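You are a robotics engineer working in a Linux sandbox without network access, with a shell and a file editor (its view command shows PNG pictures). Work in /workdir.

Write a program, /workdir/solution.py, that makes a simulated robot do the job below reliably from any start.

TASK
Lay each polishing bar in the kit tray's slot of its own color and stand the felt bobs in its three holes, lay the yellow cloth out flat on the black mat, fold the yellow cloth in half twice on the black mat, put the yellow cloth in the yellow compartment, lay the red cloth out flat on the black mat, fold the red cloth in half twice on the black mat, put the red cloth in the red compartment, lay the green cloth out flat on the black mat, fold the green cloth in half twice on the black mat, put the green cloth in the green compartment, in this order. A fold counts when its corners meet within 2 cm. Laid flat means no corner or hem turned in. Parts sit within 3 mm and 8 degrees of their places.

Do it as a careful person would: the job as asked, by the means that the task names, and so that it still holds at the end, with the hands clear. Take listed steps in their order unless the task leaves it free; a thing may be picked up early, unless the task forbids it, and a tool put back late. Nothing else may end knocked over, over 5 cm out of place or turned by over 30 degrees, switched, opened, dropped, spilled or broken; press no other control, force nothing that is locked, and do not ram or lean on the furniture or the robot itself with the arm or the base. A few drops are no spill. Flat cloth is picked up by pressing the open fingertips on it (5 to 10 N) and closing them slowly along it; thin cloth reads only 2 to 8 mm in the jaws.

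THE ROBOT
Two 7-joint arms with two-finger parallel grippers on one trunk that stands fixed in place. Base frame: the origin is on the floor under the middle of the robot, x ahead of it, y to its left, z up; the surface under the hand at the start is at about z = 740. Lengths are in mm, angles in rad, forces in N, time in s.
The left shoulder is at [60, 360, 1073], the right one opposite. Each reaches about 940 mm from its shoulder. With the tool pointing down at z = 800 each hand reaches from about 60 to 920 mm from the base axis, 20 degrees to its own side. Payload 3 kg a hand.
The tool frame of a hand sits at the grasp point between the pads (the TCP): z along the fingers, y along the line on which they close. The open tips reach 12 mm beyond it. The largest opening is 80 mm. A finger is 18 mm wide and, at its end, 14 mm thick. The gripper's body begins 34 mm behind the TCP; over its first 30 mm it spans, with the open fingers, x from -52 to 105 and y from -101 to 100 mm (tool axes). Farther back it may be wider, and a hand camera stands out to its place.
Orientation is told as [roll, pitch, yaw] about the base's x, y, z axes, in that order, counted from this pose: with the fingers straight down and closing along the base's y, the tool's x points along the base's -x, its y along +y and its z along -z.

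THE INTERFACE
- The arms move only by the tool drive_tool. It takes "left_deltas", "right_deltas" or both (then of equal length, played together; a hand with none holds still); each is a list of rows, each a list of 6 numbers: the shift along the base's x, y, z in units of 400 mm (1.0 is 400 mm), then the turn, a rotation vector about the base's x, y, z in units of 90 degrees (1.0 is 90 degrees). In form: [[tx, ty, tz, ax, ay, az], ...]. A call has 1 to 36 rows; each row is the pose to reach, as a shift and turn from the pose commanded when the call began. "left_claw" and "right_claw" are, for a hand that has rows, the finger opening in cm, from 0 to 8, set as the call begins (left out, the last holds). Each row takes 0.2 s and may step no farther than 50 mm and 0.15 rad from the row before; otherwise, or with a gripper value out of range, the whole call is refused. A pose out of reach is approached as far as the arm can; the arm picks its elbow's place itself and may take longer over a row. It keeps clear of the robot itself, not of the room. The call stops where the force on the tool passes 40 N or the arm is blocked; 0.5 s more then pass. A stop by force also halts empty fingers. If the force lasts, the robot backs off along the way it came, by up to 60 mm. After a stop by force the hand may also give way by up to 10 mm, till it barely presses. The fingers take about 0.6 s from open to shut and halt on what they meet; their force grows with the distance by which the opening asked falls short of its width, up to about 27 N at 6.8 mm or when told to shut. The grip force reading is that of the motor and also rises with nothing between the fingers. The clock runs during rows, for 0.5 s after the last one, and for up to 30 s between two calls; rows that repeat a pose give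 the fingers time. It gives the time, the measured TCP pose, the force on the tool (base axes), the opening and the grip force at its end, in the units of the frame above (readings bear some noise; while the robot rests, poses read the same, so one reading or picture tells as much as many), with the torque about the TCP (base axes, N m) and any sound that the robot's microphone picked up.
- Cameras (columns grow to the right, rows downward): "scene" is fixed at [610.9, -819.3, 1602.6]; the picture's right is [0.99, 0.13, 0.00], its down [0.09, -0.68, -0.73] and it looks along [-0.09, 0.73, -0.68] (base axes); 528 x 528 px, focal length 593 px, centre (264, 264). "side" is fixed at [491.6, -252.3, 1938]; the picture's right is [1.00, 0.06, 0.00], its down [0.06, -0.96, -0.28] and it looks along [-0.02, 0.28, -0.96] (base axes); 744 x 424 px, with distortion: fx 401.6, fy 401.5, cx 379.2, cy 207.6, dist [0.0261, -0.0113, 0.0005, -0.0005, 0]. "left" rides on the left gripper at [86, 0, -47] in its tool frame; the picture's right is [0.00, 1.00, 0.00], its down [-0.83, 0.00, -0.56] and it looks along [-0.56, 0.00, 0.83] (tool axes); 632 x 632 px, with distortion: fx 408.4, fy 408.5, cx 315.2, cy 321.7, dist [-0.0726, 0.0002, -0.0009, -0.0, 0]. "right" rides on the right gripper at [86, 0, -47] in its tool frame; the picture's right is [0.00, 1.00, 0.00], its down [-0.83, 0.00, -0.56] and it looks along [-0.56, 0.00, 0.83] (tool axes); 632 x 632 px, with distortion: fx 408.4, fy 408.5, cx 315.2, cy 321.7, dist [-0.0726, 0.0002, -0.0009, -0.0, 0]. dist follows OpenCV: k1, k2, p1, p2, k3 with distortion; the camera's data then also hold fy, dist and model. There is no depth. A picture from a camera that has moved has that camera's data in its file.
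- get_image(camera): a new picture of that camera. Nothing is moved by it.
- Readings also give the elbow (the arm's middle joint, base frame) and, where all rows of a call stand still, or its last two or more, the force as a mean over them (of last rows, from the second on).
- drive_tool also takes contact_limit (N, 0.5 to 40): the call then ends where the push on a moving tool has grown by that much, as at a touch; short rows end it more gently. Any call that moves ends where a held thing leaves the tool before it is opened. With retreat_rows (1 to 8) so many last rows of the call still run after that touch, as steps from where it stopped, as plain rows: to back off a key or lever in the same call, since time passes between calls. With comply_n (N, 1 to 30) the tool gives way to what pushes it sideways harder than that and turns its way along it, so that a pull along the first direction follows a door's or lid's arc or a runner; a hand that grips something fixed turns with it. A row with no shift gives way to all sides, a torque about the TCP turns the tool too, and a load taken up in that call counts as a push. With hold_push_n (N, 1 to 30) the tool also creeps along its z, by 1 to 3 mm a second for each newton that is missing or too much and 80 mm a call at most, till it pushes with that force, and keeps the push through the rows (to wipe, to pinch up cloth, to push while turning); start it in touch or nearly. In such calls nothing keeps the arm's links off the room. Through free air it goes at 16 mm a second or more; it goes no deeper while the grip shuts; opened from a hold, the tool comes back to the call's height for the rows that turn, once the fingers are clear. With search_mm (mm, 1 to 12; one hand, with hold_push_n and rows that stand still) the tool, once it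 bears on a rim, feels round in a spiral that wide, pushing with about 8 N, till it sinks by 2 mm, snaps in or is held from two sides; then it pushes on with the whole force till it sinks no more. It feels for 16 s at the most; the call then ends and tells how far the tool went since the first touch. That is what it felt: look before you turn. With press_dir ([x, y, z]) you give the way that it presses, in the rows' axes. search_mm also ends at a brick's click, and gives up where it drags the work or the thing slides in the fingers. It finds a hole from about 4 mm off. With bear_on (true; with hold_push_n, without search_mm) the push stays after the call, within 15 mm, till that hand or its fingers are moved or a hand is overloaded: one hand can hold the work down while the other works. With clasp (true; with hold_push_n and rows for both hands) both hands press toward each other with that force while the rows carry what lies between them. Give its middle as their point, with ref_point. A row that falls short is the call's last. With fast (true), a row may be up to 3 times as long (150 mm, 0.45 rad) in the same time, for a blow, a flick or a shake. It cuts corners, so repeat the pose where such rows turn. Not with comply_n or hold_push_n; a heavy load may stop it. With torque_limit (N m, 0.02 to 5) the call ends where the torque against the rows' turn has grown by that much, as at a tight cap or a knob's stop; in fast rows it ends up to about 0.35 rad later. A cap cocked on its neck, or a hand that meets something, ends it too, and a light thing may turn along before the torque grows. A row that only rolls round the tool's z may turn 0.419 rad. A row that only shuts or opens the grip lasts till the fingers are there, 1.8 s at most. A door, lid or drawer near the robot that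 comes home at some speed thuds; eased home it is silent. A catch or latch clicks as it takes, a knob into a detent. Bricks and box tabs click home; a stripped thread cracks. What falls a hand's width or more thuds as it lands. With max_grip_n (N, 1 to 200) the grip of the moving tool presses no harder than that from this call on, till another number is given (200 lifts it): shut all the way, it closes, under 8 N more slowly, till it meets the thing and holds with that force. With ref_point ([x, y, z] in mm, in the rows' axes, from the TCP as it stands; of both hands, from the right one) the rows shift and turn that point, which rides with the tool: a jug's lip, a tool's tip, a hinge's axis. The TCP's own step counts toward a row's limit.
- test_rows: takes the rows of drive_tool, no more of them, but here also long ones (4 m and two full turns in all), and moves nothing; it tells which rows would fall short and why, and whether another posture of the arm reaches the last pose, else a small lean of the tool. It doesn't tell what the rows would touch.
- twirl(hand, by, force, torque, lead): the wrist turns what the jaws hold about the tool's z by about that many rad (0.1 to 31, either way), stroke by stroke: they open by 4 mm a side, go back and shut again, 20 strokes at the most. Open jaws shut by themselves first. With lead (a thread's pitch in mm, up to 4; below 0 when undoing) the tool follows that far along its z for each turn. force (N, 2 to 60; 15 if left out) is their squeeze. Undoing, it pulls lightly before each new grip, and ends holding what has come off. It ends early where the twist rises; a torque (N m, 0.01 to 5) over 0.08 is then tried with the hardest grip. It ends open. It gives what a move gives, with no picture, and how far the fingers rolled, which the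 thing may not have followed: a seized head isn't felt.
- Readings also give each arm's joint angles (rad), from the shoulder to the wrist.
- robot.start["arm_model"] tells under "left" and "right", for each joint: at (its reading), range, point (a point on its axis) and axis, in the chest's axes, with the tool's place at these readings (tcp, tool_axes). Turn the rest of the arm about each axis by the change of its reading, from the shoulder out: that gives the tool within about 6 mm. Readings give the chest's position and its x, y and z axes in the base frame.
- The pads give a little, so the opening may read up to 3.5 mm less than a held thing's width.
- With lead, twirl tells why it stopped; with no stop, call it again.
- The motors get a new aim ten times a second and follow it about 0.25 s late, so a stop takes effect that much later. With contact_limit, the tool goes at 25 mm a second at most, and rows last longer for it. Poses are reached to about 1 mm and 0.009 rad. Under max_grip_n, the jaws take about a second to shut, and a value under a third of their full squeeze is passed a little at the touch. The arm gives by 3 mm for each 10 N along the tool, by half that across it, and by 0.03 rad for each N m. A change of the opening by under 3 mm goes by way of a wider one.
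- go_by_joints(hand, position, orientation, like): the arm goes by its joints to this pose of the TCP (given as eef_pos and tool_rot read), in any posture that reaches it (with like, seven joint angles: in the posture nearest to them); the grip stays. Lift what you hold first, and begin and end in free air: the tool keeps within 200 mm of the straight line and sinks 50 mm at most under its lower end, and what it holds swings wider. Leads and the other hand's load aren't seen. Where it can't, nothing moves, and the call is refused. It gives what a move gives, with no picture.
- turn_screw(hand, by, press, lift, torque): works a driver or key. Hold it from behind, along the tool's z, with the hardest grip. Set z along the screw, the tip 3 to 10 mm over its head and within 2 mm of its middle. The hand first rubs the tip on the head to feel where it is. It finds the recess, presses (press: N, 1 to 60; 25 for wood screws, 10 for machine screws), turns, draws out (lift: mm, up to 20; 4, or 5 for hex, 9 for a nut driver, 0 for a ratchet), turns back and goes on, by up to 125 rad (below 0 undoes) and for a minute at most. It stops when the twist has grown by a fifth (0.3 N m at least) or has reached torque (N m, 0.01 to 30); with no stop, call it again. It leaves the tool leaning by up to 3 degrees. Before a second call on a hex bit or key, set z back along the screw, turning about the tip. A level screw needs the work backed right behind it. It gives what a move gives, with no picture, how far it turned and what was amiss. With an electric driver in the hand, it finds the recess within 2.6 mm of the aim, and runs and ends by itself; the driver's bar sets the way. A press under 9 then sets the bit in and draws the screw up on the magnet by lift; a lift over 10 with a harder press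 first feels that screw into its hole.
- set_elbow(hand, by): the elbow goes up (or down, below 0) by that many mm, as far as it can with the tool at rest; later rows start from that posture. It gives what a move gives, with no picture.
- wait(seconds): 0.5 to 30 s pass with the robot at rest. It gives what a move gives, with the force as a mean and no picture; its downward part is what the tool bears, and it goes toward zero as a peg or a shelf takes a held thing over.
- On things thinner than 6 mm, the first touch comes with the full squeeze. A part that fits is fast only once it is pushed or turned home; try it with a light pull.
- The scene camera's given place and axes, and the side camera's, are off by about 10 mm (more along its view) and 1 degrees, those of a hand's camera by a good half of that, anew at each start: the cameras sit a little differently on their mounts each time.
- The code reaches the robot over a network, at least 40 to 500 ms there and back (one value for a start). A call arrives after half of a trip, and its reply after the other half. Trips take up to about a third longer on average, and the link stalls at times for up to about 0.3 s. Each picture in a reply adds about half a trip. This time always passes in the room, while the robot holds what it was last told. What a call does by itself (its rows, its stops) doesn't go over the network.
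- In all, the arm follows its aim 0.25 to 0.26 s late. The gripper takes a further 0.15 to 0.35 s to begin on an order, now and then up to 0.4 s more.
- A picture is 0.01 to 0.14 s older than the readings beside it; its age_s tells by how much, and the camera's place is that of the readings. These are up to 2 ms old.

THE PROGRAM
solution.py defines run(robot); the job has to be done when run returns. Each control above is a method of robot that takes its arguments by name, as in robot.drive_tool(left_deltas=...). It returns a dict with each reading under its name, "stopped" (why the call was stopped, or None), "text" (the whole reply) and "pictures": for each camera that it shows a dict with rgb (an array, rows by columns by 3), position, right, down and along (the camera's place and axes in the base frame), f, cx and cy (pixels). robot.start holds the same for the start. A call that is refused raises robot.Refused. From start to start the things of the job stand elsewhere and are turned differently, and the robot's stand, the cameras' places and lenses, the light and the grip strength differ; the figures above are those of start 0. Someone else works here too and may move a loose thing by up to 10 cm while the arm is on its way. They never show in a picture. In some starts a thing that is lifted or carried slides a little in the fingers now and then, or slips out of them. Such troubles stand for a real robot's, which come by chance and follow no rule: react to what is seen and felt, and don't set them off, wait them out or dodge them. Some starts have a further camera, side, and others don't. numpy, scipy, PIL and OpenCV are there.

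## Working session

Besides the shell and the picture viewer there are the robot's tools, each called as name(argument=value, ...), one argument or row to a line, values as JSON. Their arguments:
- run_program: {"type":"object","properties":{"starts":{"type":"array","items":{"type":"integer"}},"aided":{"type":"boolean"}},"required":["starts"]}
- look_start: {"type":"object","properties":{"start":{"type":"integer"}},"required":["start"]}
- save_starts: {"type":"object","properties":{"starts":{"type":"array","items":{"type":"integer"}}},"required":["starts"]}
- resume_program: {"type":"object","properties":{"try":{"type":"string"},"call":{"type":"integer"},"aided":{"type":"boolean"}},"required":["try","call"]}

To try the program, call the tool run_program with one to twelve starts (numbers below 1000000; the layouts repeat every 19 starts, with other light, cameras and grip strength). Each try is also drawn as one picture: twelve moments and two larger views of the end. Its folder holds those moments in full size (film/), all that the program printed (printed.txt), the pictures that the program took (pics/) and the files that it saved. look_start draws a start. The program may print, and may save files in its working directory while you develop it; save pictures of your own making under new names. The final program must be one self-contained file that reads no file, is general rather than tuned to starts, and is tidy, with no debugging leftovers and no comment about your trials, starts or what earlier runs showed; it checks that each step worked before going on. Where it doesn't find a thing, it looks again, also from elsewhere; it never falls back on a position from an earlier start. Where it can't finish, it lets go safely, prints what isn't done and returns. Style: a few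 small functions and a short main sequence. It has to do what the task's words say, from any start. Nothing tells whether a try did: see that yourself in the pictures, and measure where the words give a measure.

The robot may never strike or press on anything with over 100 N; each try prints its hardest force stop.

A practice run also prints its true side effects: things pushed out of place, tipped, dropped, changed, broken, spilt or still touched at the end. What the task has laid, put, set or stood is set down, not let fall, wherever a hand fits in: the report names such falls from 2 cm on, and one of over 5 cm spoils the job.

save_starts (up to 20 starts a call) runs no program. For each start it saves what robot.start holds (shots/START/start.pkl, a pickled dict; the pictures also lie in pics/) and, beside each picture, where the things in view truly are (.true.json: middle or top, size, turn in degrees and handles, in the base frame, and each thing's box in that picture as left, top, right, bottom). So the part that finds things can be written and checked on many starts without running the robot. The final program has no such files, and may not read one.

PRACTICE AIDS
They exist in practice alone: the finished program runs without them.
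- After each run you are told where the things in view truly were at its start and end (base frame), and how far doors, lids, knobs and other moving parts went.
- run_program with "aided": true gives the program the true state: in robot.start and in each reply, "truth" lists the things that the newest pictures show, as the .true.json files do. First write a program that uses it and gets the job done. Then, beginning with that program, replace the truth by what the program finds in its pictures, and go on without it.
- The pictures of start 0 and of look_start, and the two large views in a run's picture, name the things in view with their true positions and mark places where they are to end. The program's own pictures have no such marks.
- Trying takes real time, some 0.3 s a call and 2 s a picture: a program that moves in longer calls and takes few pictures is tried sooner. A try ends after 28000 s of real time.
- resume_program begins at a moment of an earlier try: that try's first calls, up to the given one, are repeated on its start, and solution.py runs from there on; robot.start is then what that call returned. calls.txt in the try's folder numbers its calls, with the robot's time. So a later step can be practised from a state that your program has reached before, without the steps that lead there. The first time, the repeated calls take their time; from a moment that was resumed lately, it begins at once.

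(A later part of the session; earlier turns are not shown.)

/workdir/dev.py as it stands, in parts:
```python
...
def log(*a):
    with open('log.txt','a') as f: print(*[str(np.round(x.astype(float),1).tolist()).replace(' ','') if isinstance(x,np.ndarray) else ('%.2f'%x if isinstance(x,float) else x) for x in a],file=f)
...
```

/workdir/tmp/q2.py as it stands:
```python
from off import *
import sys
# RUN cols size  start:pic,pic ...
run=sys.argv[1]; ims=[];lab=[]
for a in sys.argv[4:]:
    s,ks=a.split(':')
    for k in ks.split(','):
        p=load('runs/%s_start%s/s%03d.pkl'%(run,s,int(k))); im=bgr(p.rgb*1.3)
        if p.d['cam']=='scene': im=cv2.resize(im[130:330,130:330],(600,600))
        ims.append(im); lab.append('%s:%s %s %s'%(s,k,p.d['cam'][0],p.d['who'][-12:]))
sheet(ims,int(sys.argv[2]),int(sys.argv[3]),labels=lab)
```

View /workdir/tmp/m1.png

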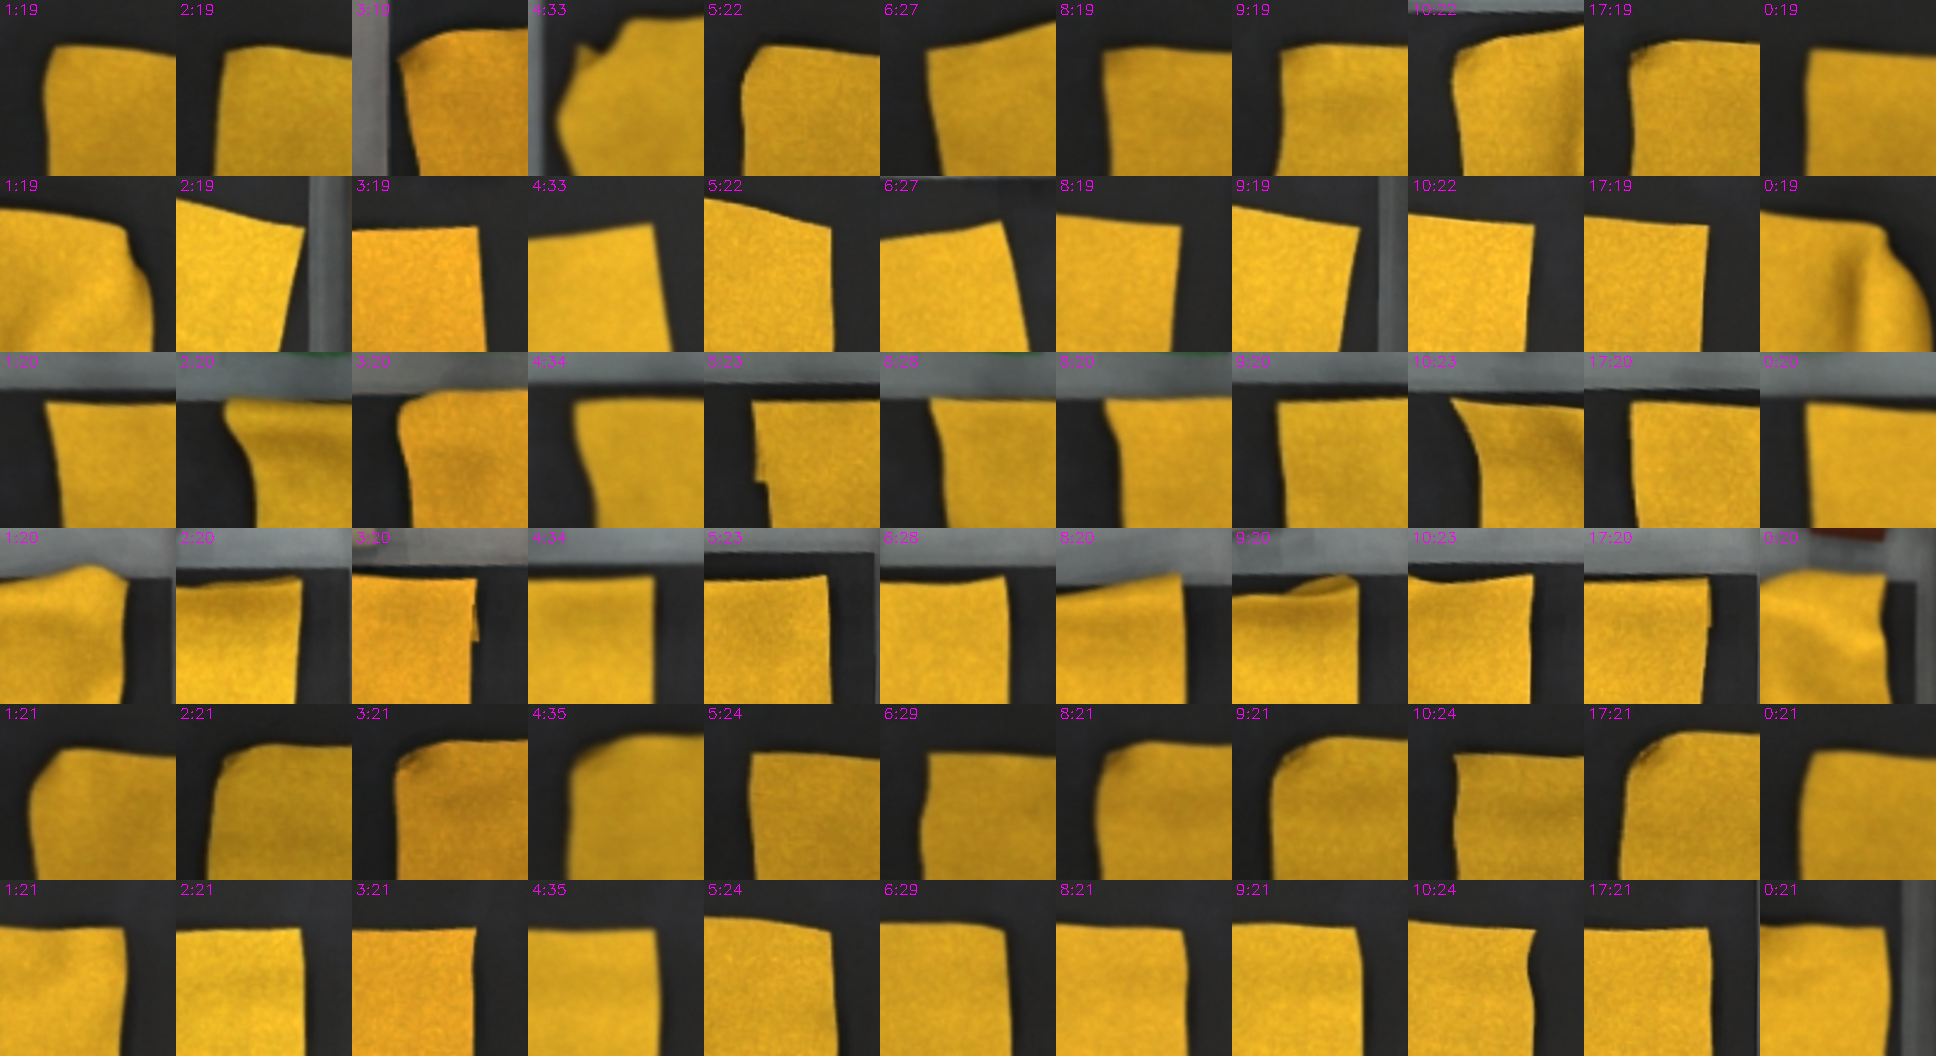

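View /workdir/tmp/m.png

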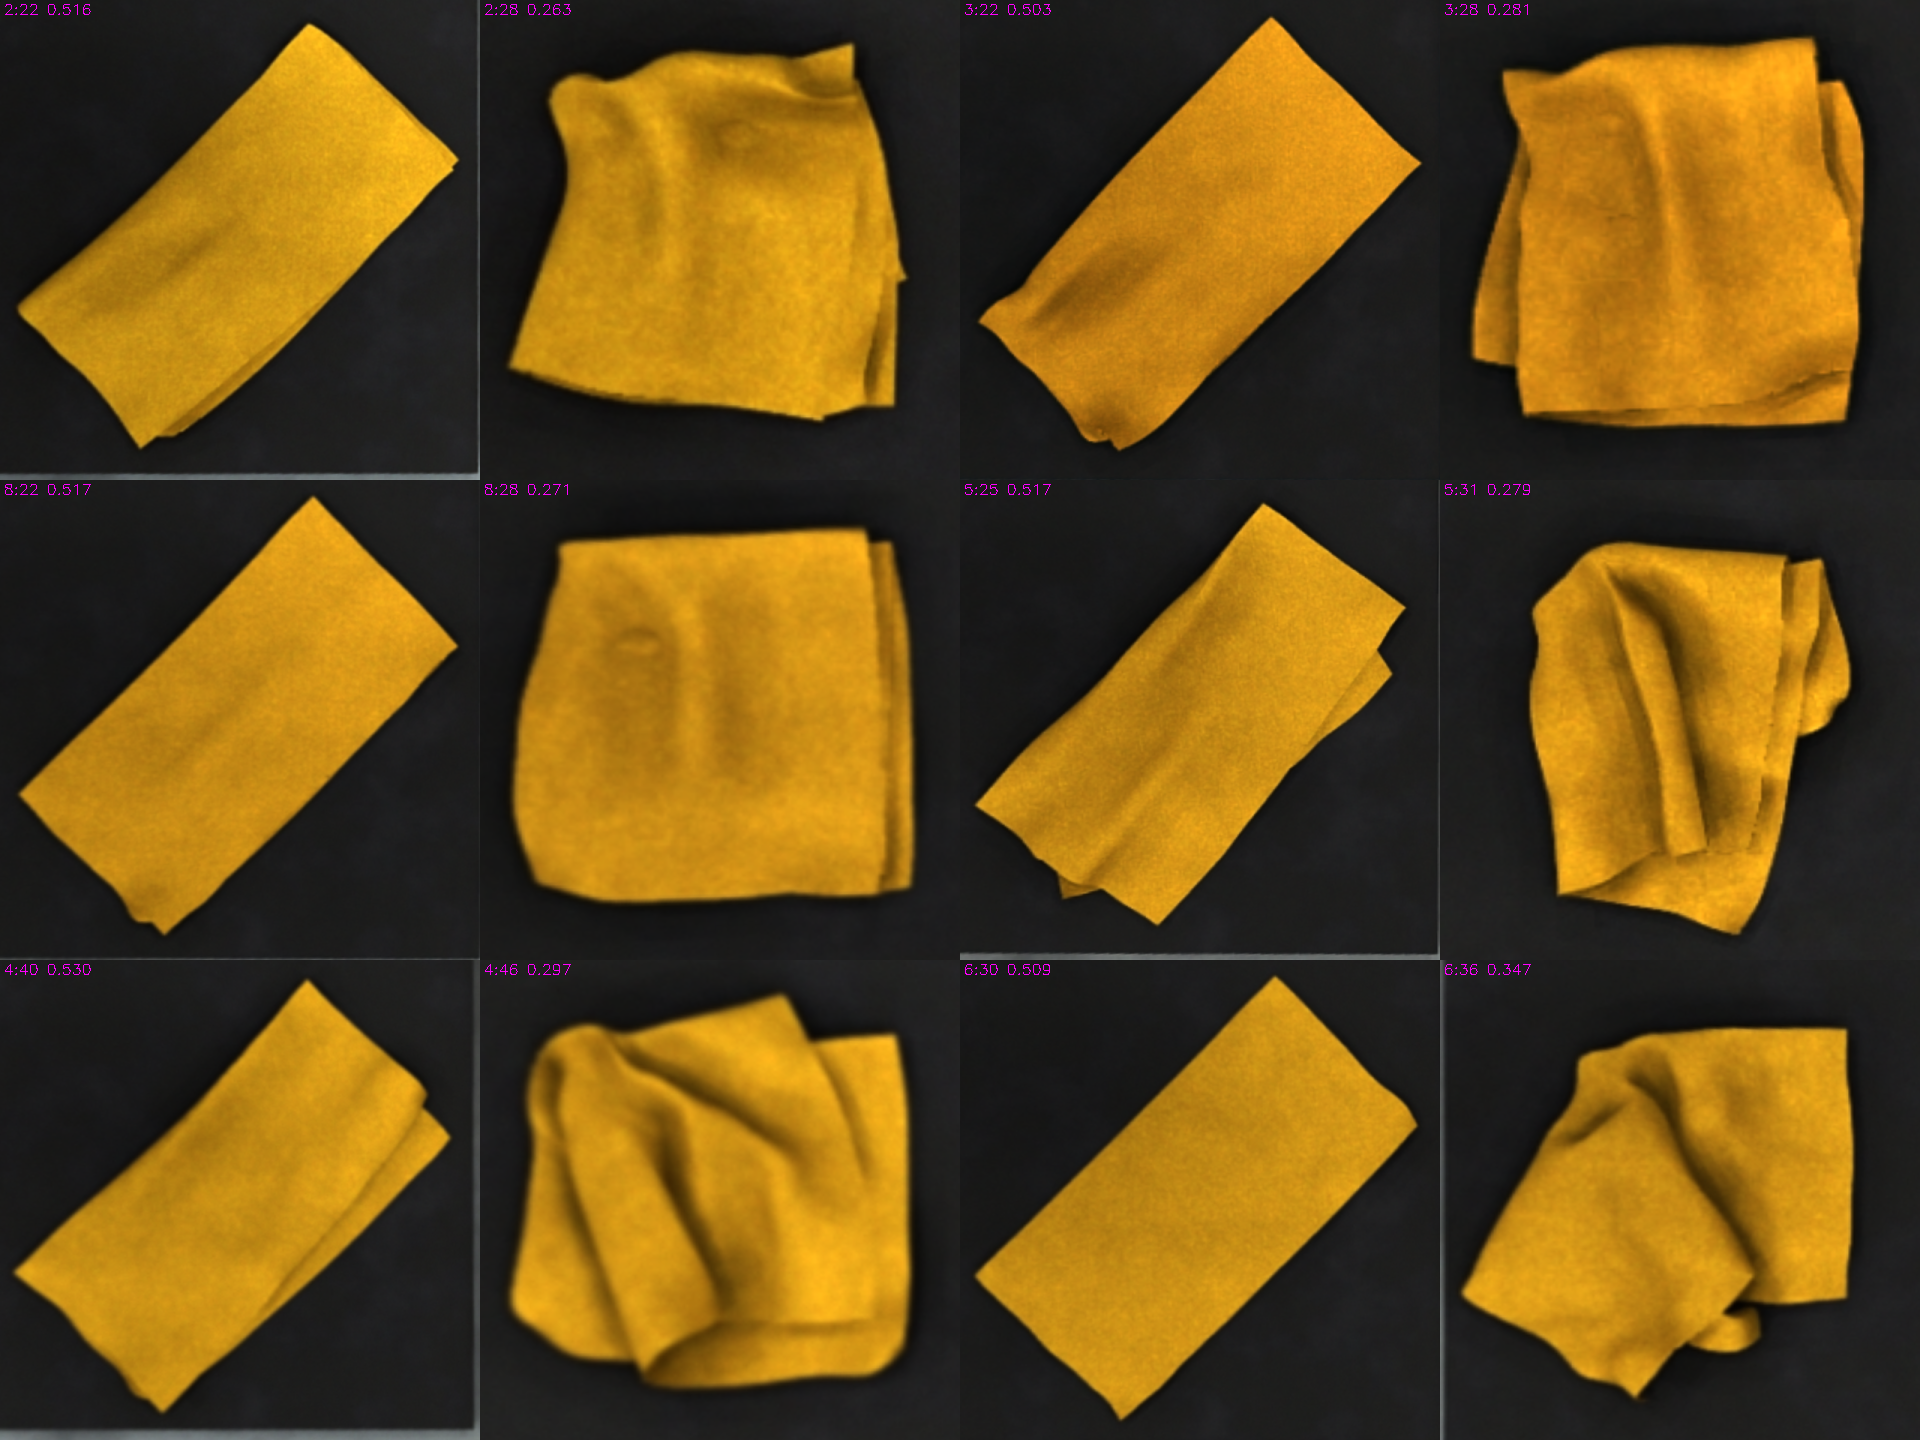

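```bash
cd /workdir && cat > tmp/chat2.py <<'E'
import re,glob,numpy as np,sys
for f in sorted(glob.glob('runs/%s_start*/log.txt'%sys.argv[1])):
    ep=[];cur=None
    for l in open(f):
        m=re.match(r't\d+ (\S+) n(\d+) (.*)',l)
        if not m: continue
        P=dict((h,[float(x) for x in p.split(',')]) for h,p in re.findall(r'\b([lr])\[([-\d.,]+)\] F',l))
        op=m.group(1).split('/')[0]
        low=any(p[2]<762 for p in P.values())
        if low:
            if cur is None or cur['op']!=op: cur=dict(op=op,n=0,l=0,r=0,P={}); ep.append(cur)
            cur['n']+=1
            for h in P: cur['P'].setdefault(h,P[h])
            if '40 N' in l: cur['l' if '(left' in l else 'r']+=1
        elif all(p[2]>790 for p in P.values()): cur=None
    print(f.split('/')[1][4:],' | '.join('%s %s %s'%(e['op'][:5],'%d,%d'%tuple(e['P']['l'][:2]) if 'l' in e['P'] else 'R', ('L%d'%e['l'] if e['l'] else '')+('R%d'%e['r'] if e['r'] else '')) for e in ep if e['n']>2))
E
./py tmp/chat2.py 019; ./py tmp/chat2.py 016;  ./py tmp/chat2.py 014; ./py tmp/q2.py 019 5 384 8:23,24,25,26,27 2:23,24,25,26,27 3:23,24,25,26,27 6:31,32,33,34,35 4:41,42,43,44,45
```

```text
start0 take_ 388,337  | open_ 489,152  | lay_a 549,205  | draw 433,186  | lay_a 379,212 L5 | draw 530,226 L1 | lay_a 531,219  | draw 430,224  | fold1 463,230 L7 | fold2 R  | fold2 515,147 
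start1 take_ 383,339  | open_ 480,154  | lay_a 552,222  | draw 430,212  | fold1 461,230 L6
start10 take_ 390,333  | open_ 500,136  | lay_a 585,194  | draw 436,229  | fold1 457,227 L9
start15 take_ 340,384  | open_ 516,191 L2 | take_ 484,118  | take_ 382,152  | open_ 519,217 
start17 take_ 433,387  | open_ 566,225  | lay_a 596,282  | draw 494,290  | lay_a 425,277 L14
start2 take_ 413,322  | open_ 499,172  | lay_a 544,214  | draw 445,236  | fold1 455,231 L18 | fold2 R  | fold2 503,159  | stow R 
start3 take_ 385,339  | open_ 506,154  | lay_a 543,253  | draw 440,231  | fold1 453,234 L6 | fold2 R  | fold2 510,156  | stow R 
start4 take_ 387,337  | open_ 514,156  | take_ 405,36  | open_ 482,147  | lay_a 540,245  | draw 429,226 L1 | lay_a 370,223 L10 | draw 510,238 L2 | lay_a 540,228  | draw 426,232  | fold1 461,228 L11 | fold2 R  | fold2 507,154 R1 | stow R 
start5 take_ 391,334  | open_ 497,174 L1 | lay_a 550,225  | draw 429,208 L1 | fold1 459,228 L16 | fold2 R  | fold2 517,148  | stow R 
start6 take_ 411,322  | open_ 497,142  | take_ 368,64 L1 | open_ 494,164  | lay_a 543,235  | draw 435,226  | fold1 458,230 L2 | fold2 R  | fold2 509,160  | stow R  | stow R 
start8 take_ 387,336  | open_ 479,176  | lay_a 541,233  | draw 435,222  | fold1 460,230 L3 | fold2 R  | fold2 509,158  | stow R 
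start9 take_ 387,336  | open_ 503,164  | lay_a 561,218  | draw 430,227  | lay_a 375,226 L16
start0 take_ 391,334  | open_ 463,201  | lay_f 606,196  | lay_f 587,134  | lay_f 580,104  | lay_f 443,232  | lay_f 564,147  | fold1 574,154  | fold2 510,164  | fold2 R  | stow R  | stow R R3 | stow R 
start1 take_ 386,340  | take_ 471,118  | open_ 495,172 
start10 take_ 413,321  | open_ 485,182  | lay_f 586,85  | lay_f 473,234  | lay_f 566,206  | lay_f 583,133  | fold1 589,152  | fold2 510,167  | fold2 R  | stow R  | stow R R2
start15 take_ 363,372  | open_ 403,171 
start2 take_ 388,335  | open_ 506,189  | lay_f 598,198  | lay_f 586,150  | lay_f 591,101  | lay_f 457,235  | lay_f 579,196  | lay_f 579,119  | fold1 575,158  | fold2 504,158  | fold2 R  | stow R  | stow R  | stow R 
start3 take_ 414,322  | open_ 493,180  | lay_f 593,194  | lay_f 583,132  | lay_f 582,99  | lay_f 442,232  | lay_f 520,212 
start4 take_ 384,338  | open_ 487,154  | lay_f 577,87  | lay_f 473,233 
start5 take_ 389,335  | open_ 493,171  | lay_f 582,203  | lay_f 587,149  | lay_f 594,96  | lay_f 458,234  | lay_f 576,195  | lay_f 578,117  | fold1 566,162  | fold2 513,159 R4 | fold2 R  | stow R  | stow R 
start6 take_ 387,337  | take_ 489,279 L1 | open_ 482,182  | lay_f 599,195  | lay_f 588,133  | lay_f 586,105  | lay_f 443,232 
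start7 take_ 413,322  | open_ 479,185  | lay_f 607,185  | lay_f 588,118  | lay_f 581,80  | lay_f 474,228  | lay_f 524,195 
start8 take_ 388,336 L1 | open_ 496,176  | lay_f 595,197  | lay_f 584,148  | lay_f 581,104  | lay_f 458,234  | lay_f 576,196  | lay_f 577,118  | fold1 585,157  | fold2 505,160  | fold2 R  | stow R 
start9 take_ 385,337  | take_ 401,65  | open_ 488,154  | lay_f 553,221  | lay_f 587,133  | lay_f 579,78  | lay_f 443,233  | fold1 551,132  | fold2 507,165  | fold2 R  | stow R  | stow R 
start0 open_ 406,318  | open_ 485,165  | open_ 554,238 L1R1 | relay 408,258 L2 | relay 408,232 L1 | relay 573,232  | relay 568,234  | relay 403,185 L1 | relay 395,201  | dragb 556,212  | fold1 491,227  | fold2 481,175  | stow R 
start1 open_ 408,318  | open_ 490,179  | open_ 555,237 R1 | relay 397,236  | relay 390,213  | relay 571,220  | relay 562,218  | relay 400,192  | dragb 574,246 L1 | fold1 495,247 L2 | fold2 475,174 L4 | stow R 
start10 open_ 406,319  | open_ 482,183  | open_ 554,237 R1 | relay 400,242 L8 | relay 541,238  | relay 412,239 L4 | relay 407,234 L1 | dragb 556,238 L1 | fold1 468,237 L4 | fold2 476,174 L1 | stow R 
start11 open_ 408,320  | open_ 491,158  | open_ 554,237 R1 | relay 373,232 L2 | relay 532,241  | relay 553,231  | relay 394,214 L5 | dragb 547,242  | fold1 461,219 L1
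start2 open_ 409,319  | open_ 510,176  | open_ 555,238  | relay 402,228 L6 | relay 552,235  | relay 410,237 L3 | relay 407,239  | dragb 559,239 L1 | fold1 471,234 L6
start3 open_ 412,321  | open_ 489,139  | open_ 555,234 R1 | relay 406,238 L1 | relay 561,238  | relay 425,241 L9 | dragb 533,220 L1 | fold1 477,230 L1 | fold2 420,166 L1 | stow R 
start4 open_ 408,319  | open_ 454,303 L2
start5 open_ 411,321  | open_ 476,196  | open_ 555,238  | relay 438,258  | relay 391,222  | relay 548,233  | relay 561,205  | relay 402,209 L2 | dragb 572,241 L1 | fold1 491,239 L1 | fold2 474,174 L1 | stow R 
start6 open_ 407,323  | open_ 480,182  | open_ 554,239  | relay 403,247 L8 | relay 535,241  | relay 411,240 L2 | dragb 540,243  | fold1 474,223 L2 | fold2 489,166 L1 | stow R 
start7 open_ 407,321  | open_ 485,166 L1 | open_ 554,238 R1 | relay 412,242 L5 | relay 547,235  | relay 550,234  | relay 401,253 L4 | relay 390,238 L1 | dragb 558,239 L1 | fold1 475,241 L5 | fold2 476,179 L2 | stow R 
start8 open_ 409,319  | open_ 499,159  | open_ 556,237 R1 | relay 421,247 L3 | relay 411,233 L1 | relay 560,236  | relay 566,236  | relay 414,236 L7 | relay 398,225  | dragb 540,240 L1 | fold1 459,234 L4
start9 open_ 409,321  | open_ 484,168  | open_ 556,238 R1 | relay 400,239 L4 | relay 542,243  | relay 420,249 L1 | dragb 571,232 L1 | fold1 489,234 L2
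```

View /workdir/tmp/m.png

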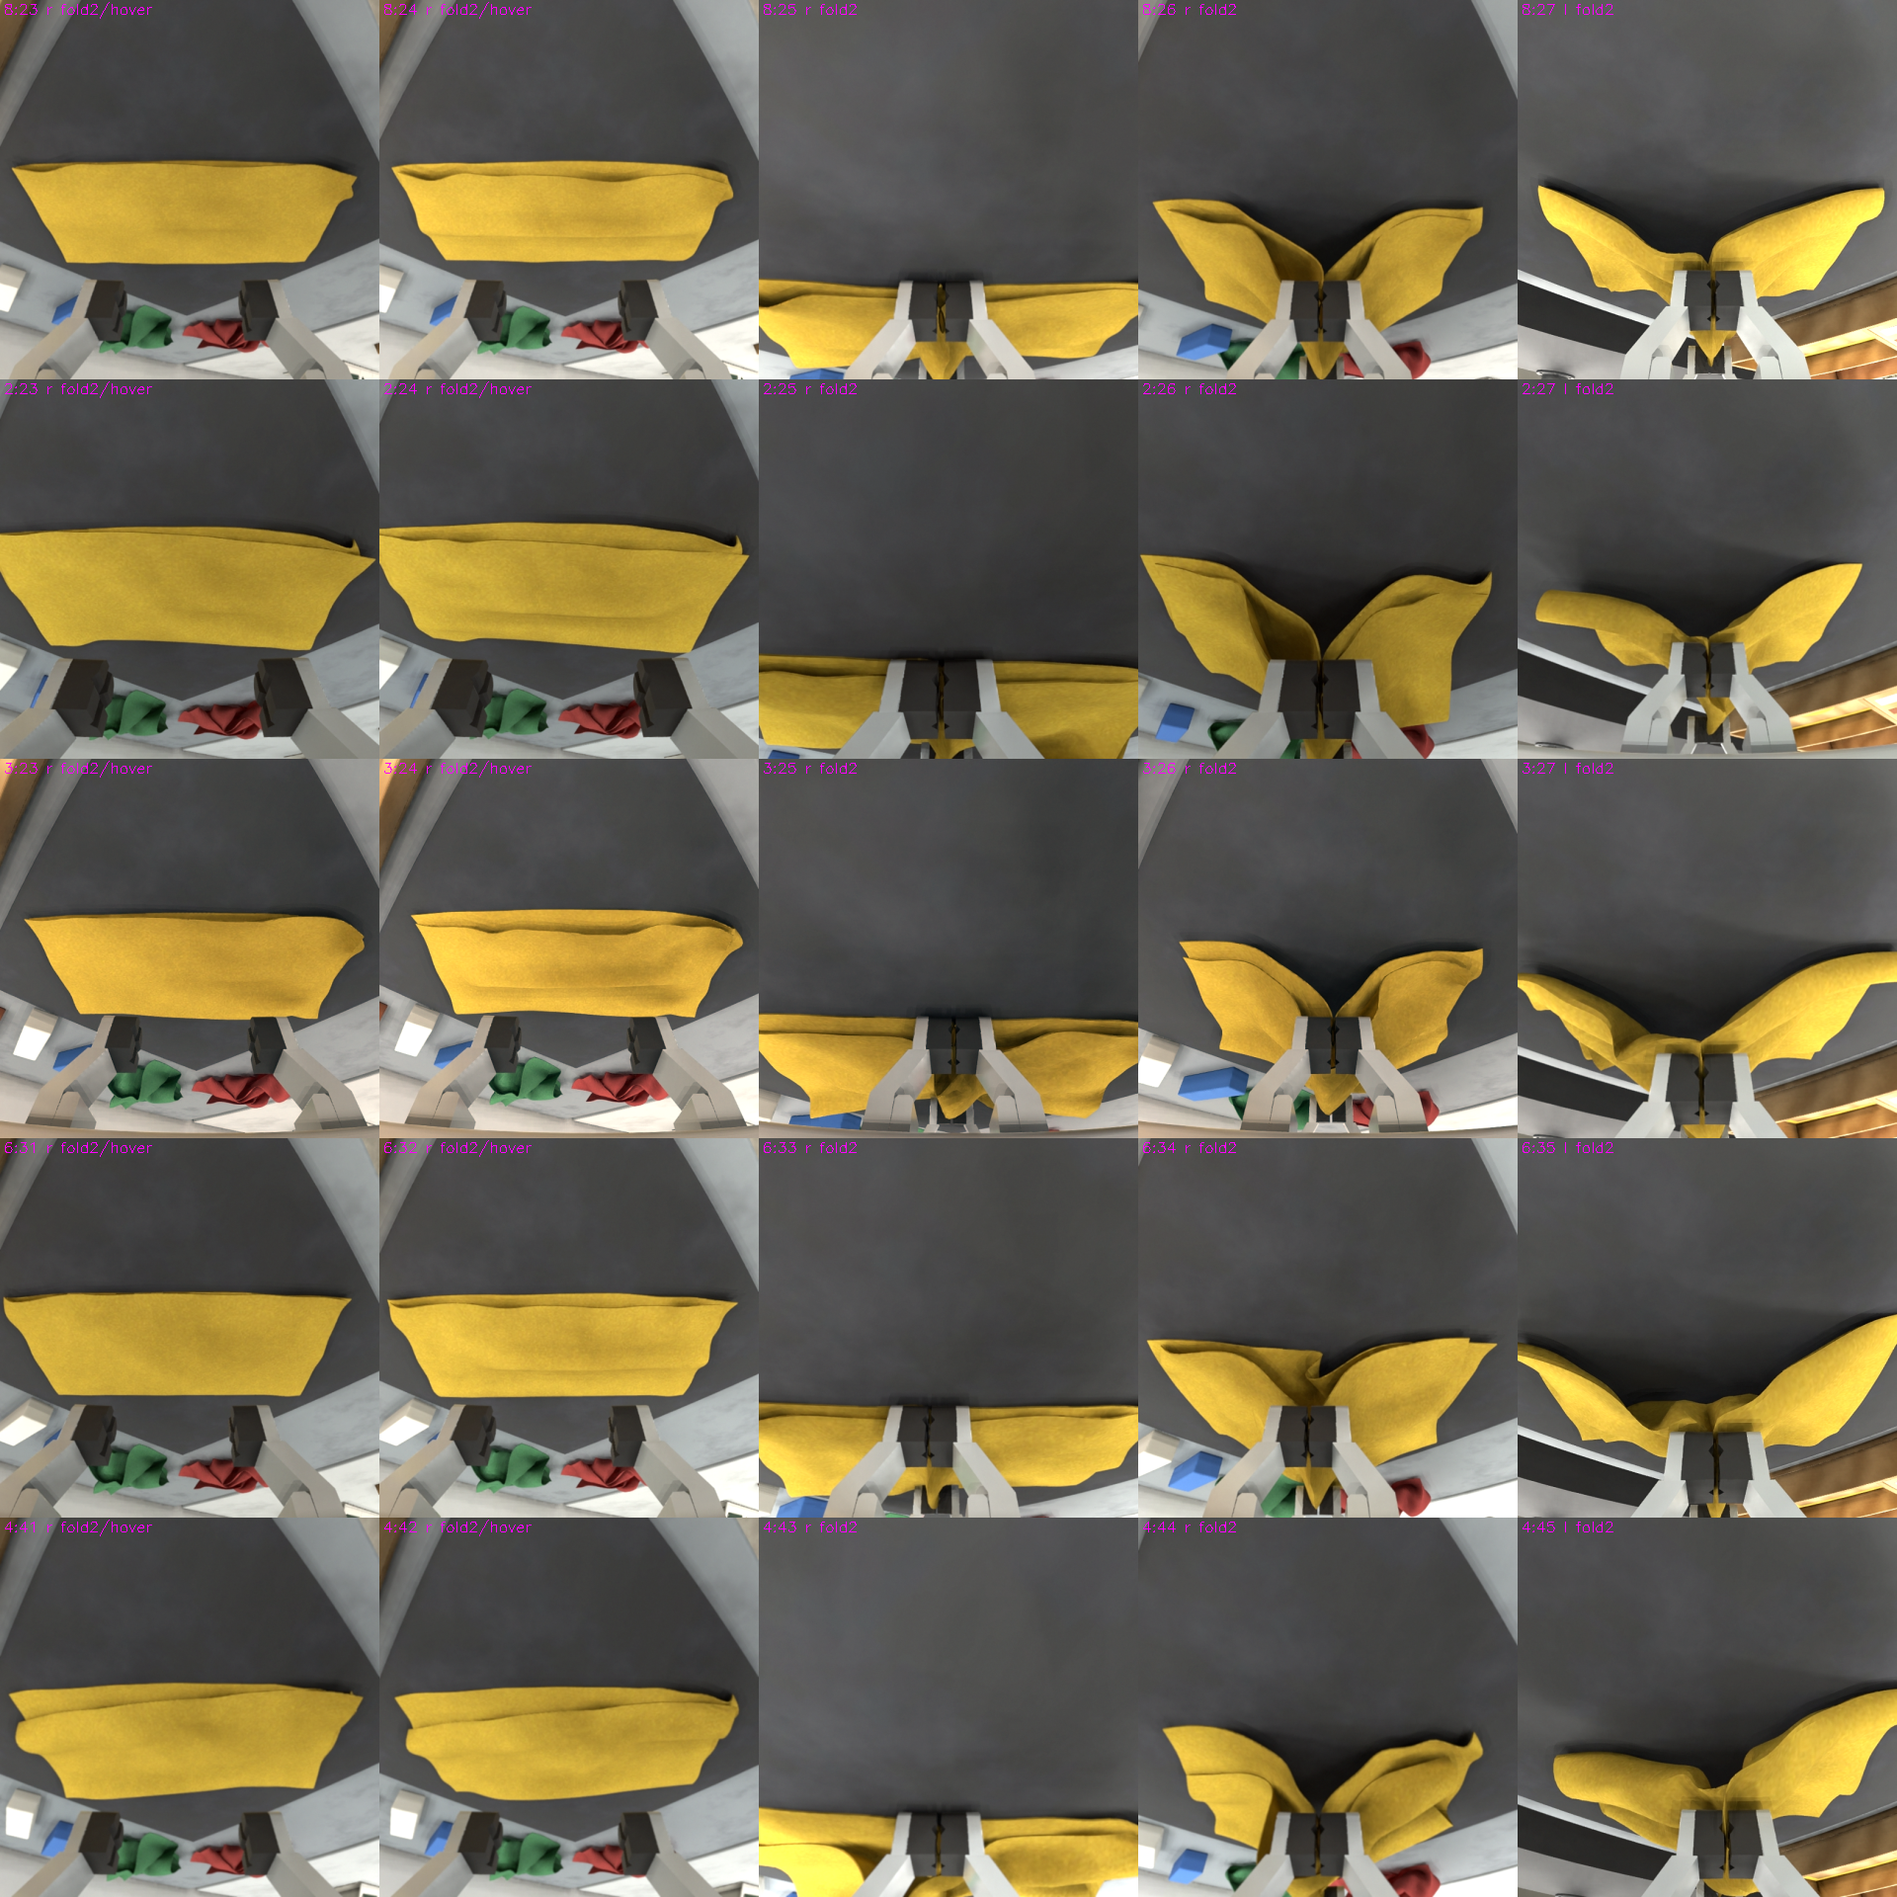

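```bash
cd /workdir && f(){ sed -e 's/stopped in row \([0-9]*\) (\(left\|right\) hand): the force on the tool passed.*/STOP\1\2/' -e 's/ r\[.*T\[[-0-9,]*\]//' -e 's/ r\[[^S]*//' | cut -c1-120; }; for s in 2 8; do grep "draw\|fold1/pinch" runs/019_start$s/log.txt | f; done; grep "lay_flat" runs/016_start0/log.txt | grep " l\[4[45]" | f
```

```text
t191 draw/touch/travel n6
t193 draw/touch/travel n7 l[442.0,238.6,826.4] F[-1,0,0] w4.5 g0 
t194 draw/touch n3 l[445.9,236.5,766.5] F[0,0,0] w4.5 g0
t196 draw/touch n3 l[445.8,236.7,759.6] F[0,0,1] w4.5 g0
t197 draw/touch n3 l[445.7,236.8,757.1] F[0,0,3] w4.5 g0
t198 draw/touch/press n3 l[445.4,236.7,757.3] F[0,0,2] w4.5 g0 T[-1,-2] 
t203 draw/slide n19 l[356.3,229.2,757.1] F[4,0,6] w3.9 g0 T[2,-5] 
t204 draw/lift n2 l[353.5,229.5,795.0] F[0,-1,0] w4.2 g0
t210 fold1/pinch/touch/travel n6
t212 fold1/pinch/touch/travel n7 l[455.0,232.1,825.9] F[0,0,0] w47.9 g0 
t214 fold1/pinch/touch n3 l[456.7,230.6,767.5] F[0,0,0] w47.9 g0
t215 fold1/pinch/touch n3 l[455.1,231.4,759.8] F[0,0,0] w47.9 g0
t216 fold1/pinch/touch n3 l[455.3,230.3,756.9] F[-8,5,26] w47.9 g1
t217 fold1/pinch/touch/press n3 l[454.7,230.7,757.2] F[1,0,0] w47.9 g0 T[0,-8] STOP3left
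t218 fold1/pinch/touch/press n3 l[454.8,230.6,756.9] F[-6,0,19] w47.9 g0 T[11,-20] 
t219 fold1/pinch n1 l[455.2,230.8,757.0] F[0,0,1] w37.4 g0 T[-4,2] STOP1left
t221 fold1/pinch/press n3 l[454.4,229.9,757.1] F[0,0,2] w0.0 g0 T[-4,-3] 
t222 fold1/pinch n1 l[454.8,230.6,756.7] F[-1,2,15] w0.0 g0 T[11,-7] STOP1left
t223 fold1/pinch/press n3 l[454.4,230.4,757.0] F[-1,0,1] w0.0 g0 T[2,1] 
t224 fold1/pinch n1 l[454.6,230.4,756.8] F[0,-1,5] w0.0 g0 T[0,-6] STOP1left
t226 fold1/pinch/press n3 l[454.7,230.1,756.8] F[0,0,1] w0.0 g0 T[4,-12] STOP3left
t227 fold1/pinch/press n3 l[454.9,230.1,756.8] F[0,0,4] w0.0 g0 T[3,-3] STOP3left
t228 fold1/pinch/press n3 l[454.9,230.1,756.7] F[-3,2,9] w0.0 g0 T[1,-8] 
t229 fold1/pinch/lift n1 l[455.1,229.4,766.1] F[0,0,0] w0.0 g0 
t230 fold1/pinch/touch n1 l[456.0,229.9,766.5] F[0,0,1] w54.1 g0 
t232 fold1/pinch/touch n2 l[454.5,231.2,766.4] F[1,0,0] w54.1 g0 
t233 fold1/pinch/touch n3 l[454.5,231.6,759.4] F[0,0,1] w54.1 g0 
t234 fold1/pinch/touch n3 l[454.8,231.1,757.2] F[-1,0,0] w54.1 g0 
t235 fold1/pinch/touch/press n3 l[454.6,231.0,757.2] F[0,0,1] w54.1 g0 T[-7,-2] 
t236 fold1/pinch n1 l[455.2,230.7,756.7] F[-11,-2,30] w44.1 g0 T[-13,-37] STOP1left
t238 fold1/pinch/press n3 l[455.5,230.4,757.1] F[-2,-2,4] w0.0 g33 T[8,-19] STOP3left
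t239 fold1/pinch/press n3 l[455.6,230.2,757.0] F[-12,4,33] w0.0 g33 T[11,-7] 
t240 fold1/pinch n1 l[455.3,230.3,757.2] F[0,1,1] w0.0 g34 T[-1,-1] STOP1left
t241 fold1/pinch/press n3 l[455.5,230.3,757.0] F[-7,0,18] w0.0 g33 T[8,-19] 
t242 fold1/pinch n1 l[455.6,230.3,757.3] F[0,0,1] w0.0 g33 T[4,0] STOP1left
t243 fold1/pinch/press n3 l[455.8,230.3,756.9] F[-5,4,20] w0.0 g33 T[16,-26] 
t244 fold1/pinch/lift n1 l[455.2,230.3,765.8] F[0,0,0] w0.0 g33 
t245 fold1/pinch/touch n1 l[455.4,230.2,766.6] F[1,0,0] w60.0 g0 
t246 fold1/pinch/touch n2 l[455.1,231.1,767.6] F[0,0,0] w60.0 g0 
t247 fold1/pinch/touch n3 l[455.2,231.4,759.3] F[0,0,1] w60.0 g0 
t249 fold1/pinch/touch n3 l[455.1,231.0,757.2] F[0,0,2] w60.0 g0 
t250 fold1/pinch/touch/press n3 l[454.8,230.7,757.5] F[1,1,0] w60.0 g0 T[2,2] STOP3left
t251 fold1/pinch/touch/press n3 l[454.4,230.3,757.7] F[0,0,2] w60.0 g0 T[3,1] 
t253 fold1/pinch n1 l[454.9,230.8,757.2] F[-1,-1,2] w13.4 g10 T[-2,-4] STOP1left
t255 fold1/pinch/press n3 l[454.8,230.6,757.0] F[-10,0,27] w10.7 g43 T[7,-33] 
t256 fold1/pinch n1 l[454.4,230.7,757.2] F[0,-1,4] w10.8 g44 T[1,-4] STOP1left
t257 fold1/pinch/press n3 l[454.9,230.4,757.2] F[0,0,1] w10.8 g42 T[5,-3] STOP3left
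t259 fold1/pinch/press n3 l[454.9,230.4,757.3] F[0,0,2] w10.8 g43 T[0,1] STOP3left
t260 fold1/pinch/press n3 l[455.0,230.4,757.0] F[-8,5,31] w10.8 g43 T[26,-30] 
t261 fold1/pinch n1 l[454.8,230.2,757.8] F[1,0,0] w10.8 g43 T[3,2] STOP1left
t262 fold1/pinch/press n3 l[455.1,230.1,757.2] F[-1,1,4] w10.8 g43 T[5,-9] STOP3left
t264 fold1/pinch/press n3 l[455.0,229.6,757.7] F[2,0,0] w10.8 g43 T[3,2] STOP3left
t265 fold1/pinch/press n3 l[454.8,229.7,757.1] F[-1,2,6] w10.7 g43 T[3,-4] 
t206 draw/touch/travel n6
t208 draw/touch/travel n7 l[433.3,224.0,826.7] F[0,0,0] w4.3 g0 
t210 draw/touch n3 l[437.4,222.9,766.4] F[1,0,0] w4.3 g0
t211 draw/touch n3 l[435.8,222.2,759.9] F[0,0,0] w4.3 g0
t213 draw/touch n3 l[436.3,220.9,757.0] F[1,0,3] w4.1 g0
t214 draw/touch/press n3 l[436.4,220.9,757.0] F[0,1,4] w4.1 g0 T[4,0] 
t219 draw/slide n17 l[355.5,225.0,757.1] F[4,0,5] w3.6 g0 T[-2,-5] 
t220 draw/lift n2 l[353.2,226.2,793.4] F[0,-1,0] w4.1 g0
t228 fold1/pinch/touch/travel n6
t230 fold1/pinch/touch/travel n7 l[457.5,234.6,823.7] F[0,0,1] w48.5 g0 
t231 fold1/pinch/touch n3 l[460.4,228.4,766.7] F[0,0,-1] w48.5 g0
t233 fold1/pinch/touch n3 l[460.9,230.5,760.3] F[-1,0,0] w48.5 g0
t234 fold1/pinch/touch n3 l[460.1,230.3,757.1] F[3,0,3] w48.5 g0
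t236 fold1/pinch/touch/press n3 l[460.2,230.2,756.9] F[-8,3,24] w48.2 g0 T[20,-32] 
t237 fold1/pinch n1 l[459.4,229.8,757.3] F[-1,0,1] w28.2 g0 T[-4,-7] STOP1left
t238 fold1/pinch/press n3 l[459.4,229.9,757.1] F[1,0,5] w0.0 g0 T[0,1] 
t240 fold1/pinch n1 l[459.5,230.3,757.2] F[0,-1,1] w0.0 g0 T[0,-1] 
t240 fold1/pinch/lift n1 l[459.3,230.6,766.5] F[0,1,-1] w0.0 g0
t242 fold1/pinch/touch n1
t244 fold1/pinch/touch n1 l[459.2,230.4,766.7] F[0,2,0] w53.8 g0 
t245 fold1/pinch/touch n2 l[460.7,232.1,766.7] F[0,0,1] w53.8 g0
t246 fold1/pinch/touch n3 l[459.6,230.2,759.5] F[0,0,0] w53.8 g0
t248 fold1/pinch/touch n3 l[459.7,230.1,757.0] F[-6,2,21] w53.8 g0
t250 fold1/pinch/touch/press n3 l[459.5,230.1,757.3] F[0,0,1] w53.8 g0 T[-1,-2] STOP3left
t251 fold1/pinch/touch/press n3 l[459.2,229.9,757.4] F[1,-1,1] w53.8 g0 T[2,3] 
t254 fold1/pinch n1 l[459.6,229.3,758.1] F[2,1,1] w2.4 g4 T[4,-2] STOP1left
t256 fold1/pinch/press n3 l[459.0,229.4,757.4] F[1,0,0] w2.4 g4 T[1,4] 
t257 fold1/pinch n1 l[459.7,229.1,757.0] F[0,1,3] w2.4 g4 T[-3,-4] 
t212 lay_flat/lay n19 l[443.4,232.8,762.0] F[1,-1,3] w2.3 g5
t213 lay_flat/press n3 l[443.3,232.4,761.8] F[0,0,2] w2.3 g6 T[-3,-3] 
t215 lay_flat n1 l[443.5,232.9,760.9] F[-1,-1,1] w60.1 g0 T[-4,-2] 
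```

```bash
cd /workdir && ./py tmp/q2.py 019 6 320 8:29,30,31,32,33,34,35,36,37 2:29,30,31,32,33,34,35,36,37 3:29,30,31,32,33,34,35,36,37 5:37,38,39,40 4:52,53,54,55 6:50
```

```text
(no output)
```

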